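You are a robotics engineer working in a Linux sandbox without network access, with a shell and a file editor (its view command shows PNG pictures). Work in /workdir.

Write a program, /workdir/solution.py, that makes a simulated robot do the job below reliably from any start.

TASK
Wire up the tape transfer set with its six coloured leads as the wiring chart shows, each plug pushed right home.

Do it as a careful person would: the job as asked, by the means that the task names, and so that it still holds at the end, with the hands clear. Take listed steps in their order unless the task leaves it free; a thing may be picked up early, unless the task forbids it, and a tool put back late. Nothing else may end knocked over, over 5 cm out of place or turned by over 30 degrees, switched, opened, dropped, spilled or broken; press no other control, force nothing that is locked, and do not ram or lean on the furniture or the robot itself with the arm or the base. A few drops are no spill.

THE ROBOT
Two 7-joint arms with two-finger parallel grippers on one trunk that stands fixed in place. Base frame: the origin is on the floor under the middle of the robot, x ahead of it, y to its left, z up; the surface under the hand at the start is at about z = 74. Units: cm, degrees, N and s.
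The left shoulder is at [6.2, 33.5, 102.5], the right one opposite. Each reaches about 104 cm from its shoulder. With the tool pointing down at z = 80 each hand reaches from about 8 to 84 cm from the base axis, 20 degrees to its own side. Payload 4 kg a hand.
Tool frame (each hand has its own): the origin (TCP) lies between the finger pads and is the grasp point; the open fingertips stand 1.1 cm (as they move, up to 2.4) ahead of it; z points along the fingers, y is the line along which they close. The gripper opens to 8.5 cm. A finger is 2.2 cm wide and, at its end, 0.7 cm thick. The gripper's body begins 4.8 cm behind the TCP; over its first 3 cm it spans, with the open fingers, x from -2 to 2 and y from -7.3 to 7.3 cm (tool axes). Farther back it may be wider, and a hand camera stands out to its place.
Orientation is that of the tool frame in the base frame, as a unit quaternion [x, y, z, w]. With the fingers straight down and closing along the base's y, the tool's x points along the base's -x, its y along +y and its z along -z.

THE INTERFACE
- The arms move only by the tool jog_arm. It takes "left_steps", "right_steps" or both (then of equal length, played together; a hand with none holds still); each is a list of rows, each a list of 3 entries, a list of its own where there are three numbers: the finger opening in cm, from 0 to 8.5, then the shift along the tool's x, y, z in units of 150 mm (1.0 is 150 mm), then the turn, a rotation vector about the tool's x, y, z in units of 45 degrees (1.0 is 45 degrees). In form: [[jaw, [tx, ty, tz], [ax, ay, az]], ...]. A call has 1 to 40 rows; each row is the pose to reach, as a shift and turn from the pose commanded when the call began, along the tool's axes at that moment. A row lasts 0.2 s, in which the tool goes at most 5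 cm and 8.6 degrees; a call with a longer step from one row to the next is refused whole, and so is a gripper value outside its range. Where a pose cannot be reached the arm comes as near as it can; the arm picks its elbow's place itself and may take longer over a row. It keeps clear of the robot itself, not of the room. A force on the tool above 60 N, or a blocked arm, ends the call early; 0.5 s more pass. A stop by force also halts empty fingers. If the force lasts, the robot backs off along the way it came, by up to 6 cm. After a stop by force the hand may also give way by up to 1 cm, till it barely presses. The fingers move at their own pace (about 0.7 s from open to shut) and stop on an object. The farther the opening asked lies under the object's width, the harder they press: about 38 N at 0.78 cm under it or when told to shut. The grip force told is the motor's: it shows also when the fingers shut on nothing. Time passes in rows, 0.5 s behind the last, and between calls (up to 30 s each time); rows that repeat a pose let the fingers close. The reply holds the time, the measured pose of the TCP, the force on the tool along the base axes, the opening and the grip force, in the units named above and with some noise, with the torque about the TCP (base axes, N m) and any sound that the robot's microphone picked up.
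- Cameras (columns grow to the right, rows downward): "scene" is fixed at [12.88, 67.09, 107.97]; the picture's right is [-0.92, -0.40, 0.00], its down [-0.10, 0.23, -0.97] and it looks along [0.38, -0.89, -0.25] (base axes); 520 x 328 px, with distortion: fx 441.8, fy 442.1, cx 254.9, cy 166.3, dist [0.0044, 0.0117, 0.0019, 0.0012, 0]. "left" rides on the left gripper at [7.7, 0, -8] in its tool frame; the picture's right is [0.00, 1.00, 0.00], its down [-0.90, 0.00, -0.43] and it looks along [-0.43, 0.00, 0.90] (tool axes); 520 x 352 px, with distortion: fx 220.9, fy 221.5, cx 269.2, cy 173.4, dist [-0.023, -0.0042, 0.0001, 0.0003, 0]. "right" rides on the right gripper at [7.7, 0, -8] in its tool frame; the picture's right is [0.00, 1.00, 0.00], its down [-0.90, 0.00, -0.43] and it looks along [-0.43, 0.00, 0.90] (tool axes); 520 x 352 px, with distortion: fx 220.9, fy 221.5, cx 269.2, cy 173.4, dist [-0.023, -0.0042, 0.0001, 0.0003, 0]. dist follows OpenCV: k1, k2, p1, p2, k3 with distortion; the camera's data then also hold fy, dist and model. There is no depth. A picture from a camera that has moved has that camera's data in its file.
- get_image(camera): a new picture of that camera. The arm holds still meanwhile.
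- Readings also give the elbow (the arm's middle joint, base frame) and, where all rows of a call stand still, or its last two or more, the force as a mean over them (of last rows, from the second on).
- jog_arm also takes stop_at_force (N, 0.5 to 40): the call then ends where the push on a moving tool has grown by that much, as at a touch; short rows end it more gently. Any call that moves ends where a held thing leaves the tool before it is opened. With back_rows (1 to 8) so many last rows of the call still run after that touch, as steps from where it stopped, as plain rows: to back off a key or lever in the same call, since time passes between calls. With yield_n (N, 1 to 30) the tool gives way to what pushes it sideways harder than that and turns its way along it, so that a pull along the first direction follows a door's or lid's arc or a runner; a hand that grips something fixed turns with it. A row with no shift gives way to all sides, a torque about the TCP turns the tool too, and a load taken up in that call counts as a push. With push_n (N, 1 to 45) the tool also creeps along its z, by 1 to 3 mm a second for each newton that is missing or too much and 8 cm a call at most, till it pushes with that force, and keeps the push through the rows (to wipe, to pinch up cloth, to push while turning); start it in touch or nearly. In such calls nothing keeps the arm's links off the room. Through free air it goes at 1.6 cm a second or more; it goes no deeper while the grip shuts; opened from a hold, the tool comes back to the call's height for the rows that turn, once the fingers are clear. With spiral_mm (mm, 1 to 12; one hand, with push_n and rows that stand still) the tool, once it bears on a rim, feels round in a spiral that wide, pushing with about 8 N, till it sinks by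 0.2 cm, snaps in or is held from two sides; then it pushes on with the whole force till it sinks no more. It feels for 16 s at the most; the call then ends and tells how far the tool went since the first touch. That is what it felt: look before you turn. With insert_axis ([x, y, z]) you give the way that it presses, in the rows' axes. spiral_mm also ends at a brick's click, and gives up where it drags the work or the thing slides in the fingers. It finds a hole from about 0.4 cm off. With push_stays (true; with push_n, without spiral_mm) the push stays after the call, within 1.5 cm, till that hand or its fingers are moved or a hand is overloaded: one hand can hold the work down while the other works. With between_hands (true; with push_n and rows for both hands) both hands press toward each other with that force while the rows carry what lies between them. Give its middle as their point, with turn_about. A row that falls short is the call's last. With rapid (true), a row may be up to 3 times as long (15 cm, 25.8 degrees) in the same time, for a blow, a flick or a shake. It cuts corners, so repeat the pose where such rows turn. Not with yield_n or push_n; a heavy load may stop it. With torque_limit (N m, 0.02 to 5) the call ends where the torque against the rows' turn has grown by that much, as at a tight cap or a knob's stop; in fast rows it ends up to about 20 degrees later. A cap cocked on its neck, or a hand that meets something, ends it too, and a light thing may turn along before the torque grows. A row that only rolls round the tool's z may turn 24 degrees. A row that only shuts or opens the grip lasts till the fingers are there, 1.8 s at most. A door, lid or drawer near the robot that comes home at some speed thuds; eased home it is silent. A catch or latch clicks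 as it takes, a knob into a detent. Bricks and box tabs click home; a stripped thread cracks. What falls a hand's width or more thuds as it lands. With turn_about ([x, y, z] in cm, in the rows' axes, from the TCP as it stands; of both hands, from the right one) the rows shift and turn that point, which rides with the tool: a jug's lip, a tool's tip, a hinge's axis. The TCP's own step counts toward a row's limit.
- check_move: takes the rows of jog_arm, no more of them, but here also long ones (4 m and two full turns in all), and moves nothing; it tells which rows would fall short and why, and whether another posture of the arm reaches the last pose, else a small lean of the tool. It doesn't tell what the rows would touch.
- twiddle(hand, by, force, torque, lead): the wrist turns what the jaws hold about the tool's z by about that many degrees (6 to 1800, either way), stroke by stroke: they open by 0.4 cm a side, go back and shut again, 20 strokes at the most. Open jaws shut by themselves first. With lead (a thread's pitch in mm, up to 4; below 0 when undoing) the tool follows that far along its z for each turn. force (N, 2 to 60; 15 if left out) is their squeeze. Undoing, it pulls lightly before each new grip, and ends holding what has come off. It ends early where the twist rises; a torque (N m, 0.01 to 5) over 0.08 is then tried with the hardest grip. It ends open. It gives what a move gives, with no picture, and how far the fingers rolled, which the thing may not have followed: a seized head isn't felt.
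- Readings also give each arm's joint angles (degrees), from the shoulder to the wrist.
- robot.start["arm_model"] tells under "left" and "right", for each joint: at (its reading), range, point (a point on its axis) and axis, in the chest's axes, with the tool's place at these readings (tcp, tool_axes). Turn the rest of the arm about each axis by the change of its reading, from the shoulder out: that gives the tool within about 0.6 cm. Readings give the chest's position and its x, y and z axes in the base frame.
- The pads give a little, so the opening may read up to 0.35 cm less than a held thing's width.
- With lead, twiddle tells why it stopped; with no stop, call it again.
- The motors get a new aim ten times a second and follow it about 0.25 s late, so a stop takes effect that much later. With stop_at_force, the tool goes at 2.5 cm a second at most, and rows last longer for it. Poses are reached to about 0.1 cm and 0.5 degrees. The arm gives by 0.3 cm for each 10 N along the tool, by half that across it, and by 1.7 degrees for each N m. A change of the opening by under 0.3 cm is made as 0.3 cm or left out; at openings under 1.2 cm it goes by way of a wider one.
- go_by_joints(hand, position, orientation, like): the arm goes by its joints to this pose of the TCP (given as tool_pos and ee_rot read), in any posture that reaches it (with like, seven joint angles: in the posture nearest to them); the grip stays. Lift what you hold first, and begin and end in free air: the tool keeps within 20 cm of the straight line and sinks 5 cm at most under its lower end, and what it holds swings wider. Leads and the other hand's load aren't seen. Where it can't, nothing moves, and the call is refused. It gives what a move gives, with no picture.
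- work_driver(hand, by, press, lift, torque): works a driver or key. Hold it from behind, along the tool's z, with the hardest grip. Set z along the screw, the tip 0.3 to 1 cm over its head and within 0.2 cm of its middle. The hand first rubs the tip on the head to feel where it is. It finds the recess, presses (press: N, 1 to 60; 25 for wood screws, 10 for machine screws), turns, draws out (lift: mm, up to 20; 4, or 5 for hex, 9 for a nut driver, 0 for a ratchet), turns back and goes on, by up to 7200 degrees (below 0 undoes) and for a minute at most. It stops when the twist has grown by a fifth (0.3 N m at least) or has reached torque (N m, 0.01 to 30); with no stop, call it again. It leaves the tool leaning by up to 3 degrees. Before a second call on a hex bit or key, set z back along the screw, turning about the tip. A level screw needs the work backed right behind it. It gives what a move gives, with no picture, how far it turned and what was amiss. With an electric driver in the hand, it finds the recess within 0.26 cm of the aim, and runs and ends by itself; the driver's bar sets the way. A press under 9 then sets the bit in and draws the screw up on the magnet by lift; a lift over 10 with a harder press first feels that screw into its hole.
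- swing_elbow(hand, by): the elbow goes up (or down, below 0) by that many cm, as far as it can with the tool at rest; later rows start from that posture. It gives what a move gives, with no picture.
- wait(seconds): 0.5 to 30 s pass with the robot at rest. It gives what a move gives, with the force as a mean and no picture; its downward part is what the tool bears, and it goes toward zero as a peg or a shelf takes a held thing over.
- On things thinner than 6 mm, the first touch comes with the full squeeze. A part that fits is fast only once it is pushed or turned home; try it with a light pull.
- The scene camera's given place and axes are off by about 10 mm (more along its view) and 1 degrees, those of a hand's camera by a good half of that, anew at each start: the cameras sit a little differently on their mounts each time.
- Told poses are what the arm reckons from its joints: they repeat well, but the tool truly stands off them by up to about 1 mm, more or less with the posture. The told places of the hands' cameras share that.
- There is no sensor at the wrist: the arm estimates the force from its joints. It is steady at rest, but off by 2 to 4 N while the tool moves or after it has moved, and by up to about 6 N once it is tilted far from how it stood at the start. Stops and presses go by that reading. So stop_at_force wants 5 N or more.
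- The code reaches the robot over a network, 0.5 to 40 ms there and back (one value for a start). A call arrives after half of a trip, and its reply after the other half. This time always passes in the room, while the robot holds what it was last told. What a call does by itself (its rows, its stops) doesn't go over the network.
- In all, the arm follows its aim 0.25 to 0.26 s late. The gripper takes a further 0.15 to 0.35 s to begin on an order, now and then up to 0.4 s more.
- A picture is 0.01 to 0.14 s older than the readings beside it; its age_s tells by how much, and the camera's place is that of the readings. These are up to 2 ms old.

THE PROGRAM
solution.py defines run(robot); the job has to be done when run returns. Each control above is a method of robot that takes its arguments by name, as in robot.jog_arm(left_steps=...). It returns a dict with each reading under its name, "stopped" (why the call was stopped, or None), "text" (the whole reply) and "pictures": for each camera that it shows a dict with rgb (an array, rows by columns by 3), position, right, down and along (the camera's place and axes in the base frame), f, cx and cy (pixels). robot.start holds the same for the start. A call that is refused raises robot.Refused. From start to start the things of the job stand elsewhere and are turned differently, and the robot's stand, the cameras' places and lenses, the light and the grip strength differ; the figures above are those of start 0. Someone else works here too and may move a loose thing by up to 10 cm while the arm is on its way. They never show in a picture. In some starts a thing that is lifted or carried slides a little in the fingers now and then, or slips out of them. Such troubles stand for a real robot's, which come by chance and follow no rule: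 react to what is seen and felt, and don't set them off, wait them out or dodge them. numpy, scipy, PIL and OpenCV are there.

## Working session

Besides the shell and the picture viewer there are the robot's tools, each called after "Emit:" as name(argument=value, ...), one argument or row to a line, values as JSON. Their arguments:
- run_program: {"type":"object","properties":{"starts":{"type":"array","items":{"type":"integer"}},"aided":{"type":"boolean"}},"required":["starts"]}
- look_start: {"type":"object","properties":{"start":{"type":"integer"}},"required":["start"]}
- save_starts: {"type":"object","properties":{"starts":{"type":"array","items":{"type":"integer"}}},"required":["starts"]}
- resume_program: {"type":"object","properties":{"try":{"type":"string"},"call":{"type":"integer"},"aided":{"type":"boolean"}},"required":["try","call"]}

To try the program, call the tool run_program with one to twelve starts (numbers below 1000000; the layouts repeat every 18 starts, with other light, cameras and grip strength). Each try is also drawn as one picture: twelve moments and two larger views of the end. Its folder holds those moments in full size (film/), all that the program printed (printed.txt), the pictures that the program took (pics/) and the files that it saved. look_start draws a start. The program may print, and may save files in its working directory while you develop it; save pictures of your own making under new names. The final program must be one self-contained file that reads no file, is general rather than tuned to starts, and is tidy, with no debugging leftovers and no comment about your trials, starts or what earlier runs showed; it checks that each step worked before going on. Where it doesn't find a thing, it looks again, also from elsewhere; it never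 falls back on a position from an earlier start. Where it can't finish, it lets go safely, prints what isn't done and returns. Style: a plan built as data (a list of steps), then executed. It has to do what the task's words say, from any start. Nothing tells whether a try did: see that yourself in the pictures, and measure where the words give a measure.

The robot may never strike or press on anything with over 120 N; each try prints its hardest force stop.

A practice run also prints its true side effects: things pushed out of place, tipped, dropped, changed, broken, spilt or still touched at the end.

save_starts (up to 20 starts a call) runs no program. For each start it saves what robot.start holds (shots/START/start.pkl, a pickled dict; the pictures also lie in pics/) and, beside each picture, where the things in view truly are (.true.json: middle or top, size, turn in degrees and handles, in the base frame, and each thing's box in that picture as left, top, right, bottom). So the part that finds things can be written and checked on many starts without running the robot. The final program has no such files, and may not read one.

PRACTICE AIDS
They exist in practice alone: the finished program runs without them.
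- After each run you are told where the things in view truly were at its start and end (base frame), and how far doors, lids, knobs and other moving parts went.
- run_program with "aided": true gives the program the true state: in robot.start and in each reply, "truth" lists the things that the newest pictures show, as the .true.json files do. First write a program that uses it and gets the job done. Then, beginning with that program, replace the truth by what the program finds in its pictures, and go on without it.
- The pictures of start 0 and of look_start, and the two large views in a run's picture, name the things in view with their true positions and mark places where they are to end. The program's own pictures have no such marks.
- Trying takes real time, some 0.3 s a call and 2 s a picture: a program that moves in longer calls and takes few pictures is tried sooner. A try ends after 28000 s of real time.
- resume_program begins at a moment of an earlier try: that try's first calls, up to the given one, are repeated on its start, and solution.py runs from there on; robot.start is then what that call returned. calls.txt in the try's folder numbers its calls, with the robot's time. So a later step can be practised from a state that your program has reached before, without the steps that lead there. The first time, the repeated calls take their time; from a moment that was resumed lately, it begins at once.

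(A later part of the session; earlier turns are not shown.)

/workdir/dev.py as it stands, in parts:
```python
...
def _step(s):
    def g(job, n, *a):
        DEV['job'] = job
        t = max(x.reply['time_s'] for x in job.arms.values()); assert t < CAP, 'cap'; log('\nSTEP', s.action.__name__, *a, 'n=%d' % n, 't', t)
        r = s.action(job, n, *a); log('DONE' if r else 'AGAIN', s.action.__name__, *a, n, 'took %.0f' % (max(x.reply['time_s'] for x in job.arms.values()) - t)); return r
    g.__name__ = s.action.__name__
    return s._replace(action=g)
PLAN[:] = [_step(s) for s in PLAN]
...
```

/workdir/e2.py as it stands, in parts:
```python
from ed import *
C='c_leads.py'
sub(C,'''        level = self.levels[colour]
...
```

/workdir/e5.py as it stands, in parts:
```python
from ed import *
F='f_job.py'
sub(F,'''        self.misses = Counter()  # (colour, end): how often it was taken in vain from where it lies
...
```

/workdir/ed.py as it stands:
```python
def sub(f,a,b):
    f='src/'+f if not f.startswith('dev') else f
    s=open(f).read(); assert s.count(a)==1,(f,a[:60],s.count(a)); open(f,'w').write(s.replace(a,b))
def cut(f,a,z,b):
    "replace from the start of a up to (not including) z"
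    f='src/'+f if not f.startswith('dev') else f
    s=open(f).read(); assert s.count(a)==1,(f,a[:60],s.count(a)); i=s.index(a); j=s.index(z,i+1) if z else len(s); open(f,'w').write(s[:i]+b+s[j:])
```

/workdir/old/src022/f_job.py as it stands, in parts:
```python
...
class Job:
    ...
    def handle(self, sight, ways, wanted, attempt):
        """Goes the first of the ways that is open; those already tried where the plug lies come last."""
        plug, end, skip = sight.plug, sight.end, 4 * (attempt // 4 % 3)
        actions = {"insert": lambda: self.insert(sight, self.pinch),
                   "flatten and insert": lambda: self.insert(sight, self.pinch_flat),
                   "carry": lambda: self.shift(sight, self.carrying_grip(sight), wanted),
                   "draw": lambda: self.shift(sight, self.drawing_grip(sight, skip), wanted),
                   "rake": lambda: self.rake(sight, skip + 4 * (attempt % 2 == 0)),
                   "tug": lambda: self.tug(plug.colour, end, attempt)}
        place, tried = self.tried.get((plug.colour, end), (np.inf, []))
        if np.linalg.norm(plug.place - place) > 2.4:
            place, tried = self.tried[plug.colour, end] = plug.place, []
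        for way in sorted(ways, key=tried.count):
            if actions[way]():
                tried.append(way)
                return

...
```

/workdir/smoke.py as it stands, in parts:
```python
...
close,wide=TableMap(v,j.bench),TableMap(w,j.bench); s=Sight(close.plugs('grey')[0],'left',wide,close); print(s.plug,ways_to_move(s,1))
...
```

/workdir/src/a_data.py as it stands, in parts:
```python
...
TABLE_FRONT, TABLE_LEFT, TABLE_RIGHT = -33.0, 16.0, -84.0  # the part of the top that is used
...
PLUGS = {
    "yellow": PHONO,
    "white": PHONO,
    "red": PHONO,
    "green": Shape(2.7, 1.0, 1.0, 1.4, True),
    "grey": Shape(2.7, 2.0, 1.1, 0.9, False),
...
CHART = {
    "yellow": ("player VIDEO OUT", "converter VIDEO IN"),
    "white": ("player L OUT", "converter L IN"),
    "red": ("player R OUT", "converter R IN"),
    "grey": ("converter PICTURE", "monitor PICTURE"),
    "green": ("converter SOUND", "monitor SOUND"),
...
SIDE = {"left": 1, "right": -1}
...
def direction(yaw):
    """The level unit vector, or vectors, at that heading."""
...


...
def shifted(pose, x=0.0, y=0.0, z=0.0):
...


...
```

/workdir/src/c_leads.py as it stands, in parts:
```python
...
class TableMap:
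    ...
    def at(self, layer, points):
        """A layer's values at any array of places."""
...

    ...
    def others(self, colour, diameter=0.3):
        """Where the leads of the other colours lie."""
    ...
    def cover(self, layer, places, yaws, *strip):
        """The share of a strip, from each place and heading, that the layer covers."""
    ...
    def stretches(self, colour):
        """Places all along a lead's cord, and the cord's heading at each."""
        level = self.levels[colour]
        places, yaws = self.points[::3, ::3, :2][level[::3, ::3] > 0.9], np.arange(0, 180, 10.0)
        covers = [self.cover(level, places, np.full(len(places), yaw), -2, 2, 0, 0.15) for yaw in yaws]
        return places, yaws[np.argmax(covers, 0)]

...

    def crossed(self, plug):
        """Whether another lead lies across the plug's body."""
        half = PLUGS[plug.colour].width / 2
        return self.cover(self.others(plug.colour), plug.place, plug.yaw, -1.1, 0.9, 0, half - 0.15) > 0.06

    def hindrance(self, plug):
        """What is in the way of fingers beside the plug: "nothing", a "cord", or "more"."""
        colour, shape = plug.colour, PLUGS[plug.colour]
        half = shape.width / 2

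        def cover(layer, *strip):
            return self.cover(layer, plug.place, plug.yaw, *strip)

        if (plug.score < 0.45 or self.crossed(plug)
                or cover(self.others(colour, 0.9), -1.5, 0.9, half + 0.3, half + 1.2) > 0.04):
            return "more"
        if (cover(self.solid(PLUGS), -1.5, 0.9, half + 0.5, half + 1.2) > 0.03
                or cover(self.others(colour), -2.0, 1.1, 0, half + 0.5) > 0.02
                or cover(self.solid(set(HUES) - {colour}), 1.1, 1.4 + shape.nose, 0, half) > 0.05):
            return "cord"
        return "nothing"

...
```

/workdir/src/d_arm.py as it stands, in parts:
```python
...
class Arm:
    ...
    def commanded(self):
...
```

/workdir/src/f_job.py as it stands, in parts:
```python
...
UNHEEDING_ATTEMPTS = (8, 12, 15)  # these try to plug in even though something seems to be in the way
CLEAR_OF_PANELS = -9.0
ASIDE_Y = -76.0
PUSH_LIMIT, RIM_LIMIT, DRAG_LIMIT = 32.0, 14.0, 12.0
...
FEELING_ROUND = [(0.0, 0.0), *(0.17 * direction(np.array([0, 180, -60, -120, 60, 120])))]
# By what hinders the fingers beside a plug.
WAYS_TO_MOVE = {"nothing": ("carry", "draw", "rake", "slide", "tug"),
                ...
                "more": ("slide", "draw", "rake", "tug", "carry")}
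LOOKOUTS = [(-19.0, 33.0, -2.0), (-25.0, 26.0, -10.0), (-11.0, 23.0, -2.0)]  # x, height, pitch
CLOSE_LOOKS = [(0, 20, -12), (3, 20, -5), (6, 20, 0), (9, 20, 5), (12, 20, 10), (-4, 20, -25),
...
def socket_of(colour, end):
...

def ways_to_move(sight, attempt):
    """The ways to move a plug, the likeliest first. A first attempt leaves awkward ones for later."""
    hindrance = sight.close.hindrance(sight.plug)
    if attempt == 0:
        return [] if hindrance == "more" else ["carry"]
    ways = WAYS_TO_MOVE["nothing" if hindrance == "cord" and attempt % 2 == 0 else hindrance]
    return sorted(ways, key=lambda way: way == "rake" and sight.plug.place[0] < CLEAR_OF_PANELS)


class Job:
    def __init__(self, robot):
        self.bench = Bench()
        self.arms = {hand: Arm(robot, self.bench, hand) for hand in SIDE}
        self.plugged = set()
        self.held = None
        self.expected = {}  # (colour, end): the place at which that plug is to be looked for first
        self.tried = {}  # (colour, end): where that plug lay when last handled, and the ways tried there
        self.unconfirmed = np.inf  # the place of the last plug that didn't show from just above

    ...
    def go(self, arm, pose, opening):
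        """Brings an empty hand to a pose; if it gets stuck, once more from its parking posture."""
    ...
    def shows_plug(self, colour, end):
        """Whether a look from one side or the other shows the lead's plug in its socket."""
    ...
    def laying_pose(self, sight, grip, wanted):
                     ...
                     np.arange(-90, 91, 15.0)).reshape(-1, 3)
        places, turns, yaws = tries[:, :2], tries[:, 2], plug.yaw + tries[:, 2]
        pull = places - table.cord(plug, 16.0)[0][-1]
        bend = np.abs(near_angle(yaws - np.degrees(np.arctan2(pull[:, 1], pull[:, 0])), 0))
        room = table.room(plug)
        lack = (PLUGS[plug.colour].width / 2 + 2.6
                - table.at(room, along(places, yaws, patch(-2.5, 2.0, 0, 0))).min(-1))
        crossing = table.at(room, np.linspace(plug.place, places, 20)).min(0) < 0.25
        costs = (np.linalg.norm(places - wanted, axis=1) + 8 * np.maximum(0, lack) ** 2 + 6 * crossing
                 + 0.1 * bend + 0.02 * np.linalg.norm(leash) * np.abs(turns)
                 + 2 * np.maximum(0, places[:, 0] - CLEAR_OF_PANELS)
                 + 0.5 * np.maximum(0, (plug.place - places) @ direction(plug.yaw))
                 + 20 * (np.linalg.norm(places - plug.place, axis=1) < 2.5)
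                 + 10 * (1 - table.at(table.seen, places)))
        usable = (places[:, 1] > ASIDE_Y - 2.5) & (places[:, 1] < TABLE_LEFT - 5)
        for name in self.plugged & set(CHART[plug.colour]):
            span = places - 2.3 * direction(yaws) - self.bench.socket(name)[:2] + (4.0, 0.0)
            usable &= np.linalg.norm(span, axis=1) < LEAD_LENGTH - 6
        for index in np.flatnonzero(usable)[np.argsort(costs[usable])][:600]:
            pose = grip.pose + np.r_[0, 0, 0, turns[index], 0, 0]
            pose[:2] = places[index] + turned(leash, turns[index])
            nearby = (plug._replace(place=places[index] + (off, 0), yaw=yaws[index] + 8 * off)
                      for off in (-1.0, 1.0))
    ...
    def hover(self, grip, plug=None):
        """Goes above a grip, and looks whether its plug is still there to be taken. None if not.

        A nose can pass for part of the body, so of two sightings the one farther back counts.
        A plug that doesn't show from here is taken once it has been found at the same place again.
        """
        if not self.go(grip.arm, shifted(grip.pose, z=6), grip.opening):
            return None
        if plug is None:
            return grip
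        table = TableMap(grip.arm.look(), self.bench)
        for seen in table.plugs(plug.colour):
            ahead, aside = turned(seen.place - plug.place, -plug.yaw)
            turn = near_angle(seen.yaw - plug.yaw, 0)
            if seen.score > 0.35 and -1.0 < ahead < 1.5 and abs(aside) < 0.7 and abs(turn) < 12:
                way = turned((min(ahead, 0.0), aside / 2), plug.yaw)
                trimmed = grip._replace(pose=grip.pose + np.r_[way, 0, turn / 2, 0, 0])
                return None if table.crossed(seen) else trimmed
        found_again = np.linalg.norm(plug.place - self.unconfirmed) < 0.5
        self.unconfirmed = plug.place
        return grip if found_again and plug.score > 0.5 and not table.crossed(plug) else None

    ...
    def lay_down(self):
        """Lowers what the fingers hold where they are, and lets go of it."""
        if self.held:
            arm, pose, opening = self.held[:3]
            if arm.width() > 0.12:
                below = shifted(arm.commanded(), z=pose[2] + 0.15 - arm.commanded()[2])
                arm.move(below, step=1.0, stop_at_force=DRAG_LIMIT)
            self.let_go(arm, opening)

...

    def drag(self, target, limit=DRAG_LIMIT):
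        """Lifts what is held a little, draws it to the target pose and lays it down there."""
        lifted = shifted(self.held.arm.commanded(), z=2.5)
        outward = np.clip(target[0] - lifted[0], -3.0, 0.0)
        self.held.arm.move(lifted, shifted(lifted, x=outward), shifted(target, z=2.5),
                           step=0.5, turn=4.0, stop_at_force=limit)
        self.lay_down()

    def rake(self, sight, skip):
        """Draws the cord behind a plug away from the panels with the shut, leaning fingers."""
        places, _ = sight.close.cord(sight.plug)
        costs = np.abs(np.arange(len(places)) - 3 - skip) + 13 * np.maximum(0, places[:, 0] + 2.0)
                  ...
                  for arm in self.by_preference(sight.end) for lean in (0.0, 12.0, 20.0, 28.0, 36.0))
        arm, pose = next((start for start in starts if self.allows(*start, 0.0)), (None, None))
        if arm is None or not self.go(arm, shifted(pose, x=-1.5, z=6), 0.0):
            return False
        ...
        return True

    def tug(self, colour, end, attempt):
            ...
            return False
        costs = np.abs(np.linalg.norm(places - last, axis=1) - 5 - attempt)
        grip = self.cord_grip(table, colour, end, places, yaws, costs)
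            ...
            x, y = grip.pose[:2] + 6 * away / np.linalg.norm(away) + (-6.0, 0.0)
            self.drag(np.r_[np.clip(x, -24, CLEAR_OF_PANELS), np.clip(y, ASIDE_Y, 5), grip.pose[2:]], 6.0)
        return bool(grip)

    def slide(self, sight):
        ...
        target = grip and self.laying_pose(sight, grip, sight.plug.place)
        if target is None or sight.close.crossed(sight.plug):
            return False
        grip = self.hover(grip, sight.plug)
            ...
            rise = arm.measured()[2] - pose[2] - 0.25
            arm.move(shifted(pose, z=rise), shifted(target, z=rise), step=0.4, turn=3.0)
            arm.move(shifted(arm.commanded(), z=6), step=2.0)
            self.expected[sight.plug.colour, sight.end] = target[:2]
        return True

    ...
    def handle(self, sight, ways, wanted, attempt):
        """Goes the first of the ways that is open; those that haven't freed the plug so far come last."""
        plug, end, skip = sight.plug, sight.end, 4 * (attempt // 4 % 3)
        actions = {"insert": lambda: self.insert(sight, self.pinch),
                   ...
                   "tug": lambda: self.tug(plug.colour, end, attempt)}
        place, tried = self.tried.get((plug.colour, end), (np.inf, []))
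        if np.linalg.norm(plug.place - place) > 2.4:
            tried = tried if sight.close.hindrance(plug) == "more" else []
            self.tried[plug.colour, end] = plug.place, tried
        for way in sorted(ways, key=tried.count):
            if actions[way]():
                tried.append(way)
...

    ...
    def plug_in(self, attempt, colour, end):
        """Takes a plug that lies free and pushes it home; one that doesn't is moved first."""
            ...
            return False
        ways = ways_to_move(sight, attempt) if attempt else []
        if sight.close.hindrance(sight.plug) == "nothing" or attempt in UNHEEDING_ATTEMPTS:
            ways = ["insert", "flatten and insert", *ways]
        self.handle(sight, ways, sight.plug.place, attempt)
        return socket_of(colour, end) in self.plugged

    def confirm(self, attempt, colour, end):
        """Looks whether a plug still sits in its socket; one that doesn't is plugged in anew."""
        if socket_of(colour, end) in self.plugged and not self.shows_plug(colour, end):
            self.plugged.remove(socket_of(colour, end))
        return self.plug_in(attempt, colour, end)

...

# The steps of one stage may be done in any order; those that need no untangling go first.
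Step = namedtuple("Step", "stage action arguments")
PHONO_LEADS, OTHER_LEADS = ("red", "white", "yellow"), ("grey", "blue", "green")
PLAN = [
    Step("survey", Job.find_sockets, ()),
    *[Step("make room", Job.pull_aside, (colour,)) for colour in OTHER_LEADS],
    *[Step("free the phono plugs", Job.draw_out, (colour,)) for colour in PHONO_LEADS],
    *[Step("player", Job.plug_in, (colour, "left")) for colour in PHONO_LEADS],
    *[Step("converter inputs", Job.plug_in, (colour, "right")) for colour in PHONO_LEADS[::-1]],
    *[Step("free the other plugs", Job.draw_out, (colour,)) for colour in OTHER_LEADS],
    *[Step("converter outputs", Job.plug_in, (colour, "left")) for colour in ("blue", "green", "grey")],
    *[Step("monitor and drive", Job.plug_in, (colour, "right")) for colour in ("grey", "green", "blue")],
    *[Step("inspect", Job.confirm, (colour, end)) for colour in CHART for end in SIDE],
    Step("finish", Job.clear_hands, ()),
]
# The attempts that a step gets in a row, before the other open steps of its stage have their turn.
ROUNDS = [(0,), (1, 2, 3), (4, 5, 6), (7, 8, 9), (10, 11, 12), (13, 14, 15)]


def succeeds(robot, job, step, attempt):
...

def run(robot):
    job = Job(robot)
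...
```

View /workdir/v/m.png

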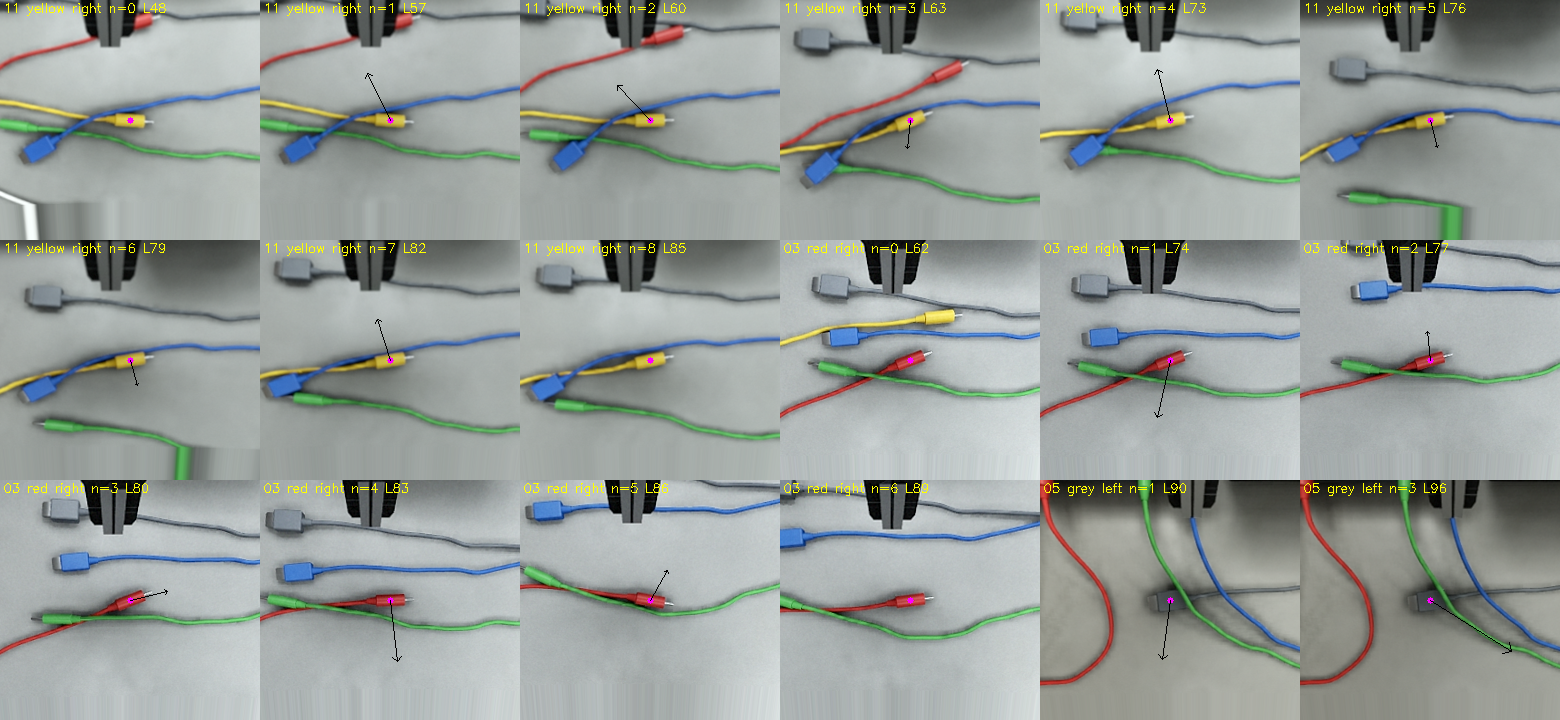

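```bash
cd /workdir && cat > e1.py <<'E'
from ed import *
cut('f_job.py','# By what hinders the fingers beside a plug.','LOOKOUTS =','''# The ways to handle a plug; those to move it depend on what hinders the fingers beside it.
# The open way with the lowest number is taken, and each use that doesn't free the plug adds 1.
WAYS_TO_PLUG_IN = {"insert": -0.4, "flatten and insert": -0.2}
WAYS_TO_MOVE = {"nothing": {"carry": 0.0, "draw": 0.2, "rake": 0.4, "slide": 0.6, "tug": 0.8},
                "cord": {"carry": 0.0, "slide": 0.2, "draw": 0.4, "rake": 1.6, "tug": 1.8},
                "more": {"slide": 0.0, "draw": 0.2, "tug": 0.4, "rake": 0.6, "carry": 0.8}}
''')
cut('f_job.py','def ways_to_move(sight, attempt):','class Job:','''def ways_to_move(sight, attempt):
    """The ways to move a plug. A first attempt leaves the awkward ones for later."""
    ways = WAYS_TO_MOVE[sight.close.hindrance(sight.plug)]
    return ways if attempt else {way: rank for way, rank in ways.items() if (way, rank) == ("carry", 0.0)}


''')
sub('f_job.py','''        self.plugged = set()
''','''        self.plugged = set()
        self.inspected = set()  # the sockets that have been looked at since a lead was last touched
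''')
sub('f_job.py','''        self.tried = {}  # (colour, end): where that plug lay when last handled, and the ways tried there
''','''        self.tried = {}  # (colour, end): where that plug lay, and the ways that have been tried on it
''')
sub('f_job.py','''        if not self.go(grip.arm, shifted(grip.pose, z=6), grip.opening):
            return None
''','''        self.inspected.clear()
        if not self.go(grip.arm, shifted(grip.pose, z=6), grip.opening):
            return None
''')
cut('f_job.py','''        """Goes the first of the ways that is open;''','''        plug, end, skip''','''        """Takes the lowest-ranking of the ways that is open."""
''')
cut('f_job.py','''        place, tried = self.tried.get(''','''            if actions[way]():''','''        place, tried = self.tried.get((plug.colour, end), (np.inf, []))
        if attempt == 0 or np.linalg.norm(plug.place - place) > 2.4 and sight.close.hindrance(plug) == "nothing":
            place, tried = self.tried[plug.colour, end] = plug.place, []
        for way in sorted(ways, key=lambda way: ways[way] + tried.count(way)):
''')
sub('f_job.py','''        place, tried = self.tried.get((plug.colour, end), (np.inf, []))
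        if attempt == 0 or np.linalg.norm(plug.place - place) > 2.4 and sight.close.hindrance(plug) == "nothing":
''','''        place, tried = self.tried.setdefault((plug.colour, end), (plug.place, []))
        freed = np.linalg.norm(plug.place - place) > 2.4 and sight.close.hindrance(plug) == "nothing"
        if freed or attempt == 0:
''')
sub('f_job.py','''            place, tried = self.tried[plug.colour, end] = plug.place, []
''','''            tried = []
            self.tried[plug.colour, end] = plug.place, tried
''')
sub('f_job.py','''        ways = ways_to_move(sight, attempt) if attempt else []
        if sight.close.hindrance(sight.plug) == "nothing" or attempt in UNHEEDING_ATTEMPTS:
            ways = ["insert", "flatten and insert", *ways]
''','''        ways = ways_to_move(sight, attempt) if attempt else {}
        if sight.close.hindrance(sight.plug) == "nothing" or attempt in UNHEEDING_ATTEMPTS:
            ways = {**WAYS_TO_PLUG_IN, **ways}
''')
# slide
sub('f_job.py','''        if target is None or sight.close.crossed(sight.plug):
''','''        if target is None or sight.close.crossed(sight.plug, -2.2, 1.4):
''')
sub('f_job.py','''shifted(target, z=rise), step=0.4, turn=3.0)''','''shifted(target, z=rise),
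                     step=0.4, turn=3.0, stop_at_force=DRAG_LIMIT)''')
sub('f_job.py','''            self.expected[sight.plug.colour, sight.end] = target[:2]
''','''            self.expected[sight.plug.colour, sight.end] = arm.commanded()[:2]
''')
cut('c_leads.py','''    def crossed(self, plug):''','''    def hindrance''','''    def crossed(self, plug, back=-1.1, front=0.9):
        """Whether another lead lies across the plug, between those distances from its middle."""
        half = PLUGS[plug.colour].width / 2
        share = self.cover(self.others(plug.colour), plug.place, plug.yaw, back, front, 0, half - 0.15)
        return share * (front - back) > 0.12

''')
# tug
sub('c_leads.py','''level[::3, ::3] > 0.9], np.arange(0, 180, 10.0)
''','''level[::3, ::3] > 0.9], np.arange(0, 180, 10.0)
        places = places[places[:, 0] > TABLE_FRONT + 1]
''')
sub('f_job.py','''np.linalg.norm(places - last, axis=1) - 5 - attempt)''','''np.linalg.norm(places - last, axis=1) - 4 - 2 * attempt)''')
sub('f_job.py','''grip.pose[2:]], 6.0)''','''grip.pose[2:]])''')
sub('f_job.py','''    def drag(self, target, limit=DRAG_LIMIT):''','''    def drag(self, target):''')
sub('f_job.py','''stop_at_force=limit)''','''stop_at_force=DRAG_LIMIT)''')
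# laying
cut('f_job.py','''        costs = (np.linalg.norm(places - wanted, axis=1) + 8''','''        usable =''','''        costs = (np.linalg.norm(places - wanted, axis=1) + 14 * crossing
                 + 4 * np.maximum(0, lack) ** 2 + 20 * np.maximum(0, lack - 0.9) ** 2
                 + 0.1 * bend + 0.02 * np.linalg.norm(leash) * np.abs(turns)
                 + 2 * np.maximum(0, places[:, 0] - CLEAR_OF_PANELS)
                 + 0.5 * np.maximum(0, (plug.place - places) @ direction(plug.yaw))
                 + 20 * (np.linalg.norm(places - plug.place, axis=1) < 2.5)
                 + 20 * (wanted[1] == ASIDE_Y) * (places[:, 1] > ASIDE_Y + 3)
                 + 10 * (1 - table.at(table.seen, places)))
''')
cut('f_job.py','''        if socket_of(colour, end) in self.plugged and not self.shows_plug''','''        return self.plug_in(attempt''','''        socket = socket_of(colour, end)
        if socket in self.plugged - self.inspected and not self.shows_plug(colour, end):
            self.plugged.remove(socket)
        self.inspected.add(socket)
''')
sub('f_job.py','''        arm, pose = next((start for start in starts''','''        self.inspected.clear()
        arm, pose = next((start for start in starts''')
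cut('f_job.py','''# The steps of one stage may be done''','''# The attempts that a step gets''','''# The steps of one stage may be done in any order; those that need no untangling go first.
Step = namedtuple("Step", "stage action arguments afterwards", defaults=[()])
PHONO_LEADS, OTHER_LEADS = ("red", "white", "yellow"), ("grey", "blue", "green")
MAKE_ROOM = [Step("make room", Job.pull_aside, (colour,)) for colour in OTHER_LEADS]
PLAN = [
    Step("survey", Job.find_sockets, ()),
    *MAKE_ROOM,
    *[Step("free the phono plugs", Job.draw_out, (colour,)) for colour in PHONO_LEADS],
    *[Step("player", Job.plug_in, (colour, "left")) for colour in PHONO_LEADS],
    # A phono plug may take a lead along that lies on its cord, so room is made again after each.
    *[Step("converter inputs", Job.plug_in, (colour, "right"), MAKE_ROOM) for colour in PHONO_LEADS[::-1]],
    *[Step("free the other plugs", Job.draw_out, (colour,)) for colour in OTHER_LEADS],
    *[Step("converter outputs", Job.plug_in, (colour, "left")) for colour in ("blue", "green", "grey")],
    *[Step("monitor and drive", Job.plug_in, (colour, "right")) for colour in ("grey", "green", "blue")],
    *[Step(stage, Job.confirm, (colour, end))
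      for stage in ("inspect", "inspect after any mending") for colour in CHART for end in SIDE],
    Step("finish", Job.clear_hands, ()),
]
''')
cut('f_job.py','''def run(robot):''',None,'''def work_through(robot, job, steps):
    """Does the steps of one stage. Tells whether all of them succeeded."""
    pending = list(steps)
    for attempts in ROUNDS:
        for step in list(pending):
            if any(succeeds(robot, job, step, attempt) for attempt in attempts):
                pending.remove(step)
                work_through(robot, job, step.afterwards)
    return not pending


def run(robot):
    job = Job(robot)
    for stage, steps in groupby(PLAN, key=lambda step: step.stage):
        if not work_through(robot, job, steps) and stage == "survey":
            print("not done: the sockets were not found")
            break
    for colour, sockets in CHART.items():
        for socket in sockets:
            if socket not in job.plugged:
                print(f"not done: the {colour} lead is not plugged into {socket}")
''')
sub('dev.py','return s._replace(action=g)','return s._replace(action=g, afterwards=[_step(a) for a in s.afterwards])')
E
python3 e1.py; grep "^STEP" runs/026_start516/out.txt | sed -n 14,28p; cat smoke.py | cut -c1-200
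```

```text
STEP plug_in white left n=0 t 258.9
STEP plug_in yellow left n=0 t 299.9
STEP plug_in red left n=1 t 339.8
STEP plug_in red left n=2 t 366.6
STEP plug_in yellow right n=0 t 407.2
STEP plug_in white right n=0 t 416.4
STEP plug_in red right n=0 t 466.0
STEP plug_in yellow right n=1 t 508.0
STEP plug_in yellow right n=2 t 529.6
STEP plug_in yellow right n=3 t 547.3
STEP draw_out grey n=0 t 590.2
STEP draw_out blue n=0 t 646.6
STEP draw_out green n=0 t 657.0
STEP plug_in blue left n=0 t 661.7
STEP plug_in green left n=0 t 706.8
from tplan import *
v=views('runs/017_start34/snap_087*')[0]; w=views('runs/017_start34/snap_086*')[0]
j=job_at(*v.bench.origin[:2],v.bench.yaw); j.bench.socket_y=v.bench.socket_y
def mv(self,*poses,opening=None,**k):
    if poses: self.aim=self.in_base(poses[-1]); self.heading=poses[-1][3]
    self.reply=dict(self.reply); self.reply[self.hand+'_tool_pos']=self.aim[0]; self.reply[self.hand+'_ee_rot']=Rotation.from_matrix(self.aim[1]).as_quat(); self.reply['text']='heard: snap'
    if opening is not None: self.reply[self.hand+'_width']=max(opening,W[0])
    return True
Arm.move=mv; Arm.park=lambda s:None; Arm.look=lambda s:v
for c in CHART:
    for e in SIDE: j.expected[c,e]=np.array([-14.,-28 if e=='left' else -70])
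close,wide=TableMap(v,j.bench),TableMap(w,j.bench); s=Sight(close.plugs('grey')[0],'left',wide,close); print(s.plug,ways_to_move(s,1))
for way,wd in (('insert',2),('flatten and insert',2),('carry',2),('draw',.4),('rake',0),('tug',.4)):
    W=[wd]; j.plugged.clear(); t=time.time(); j.handle(s,(way,),(-12,-28),1); print(way,j.tried['grey','left'][1],j.plugged,round(time.time()-t,1))
for a in range(3): print(j.plug_in(a,'blue','left'),j.tried.get(('blue','left')),j.draw_out(a,'grey'))
```

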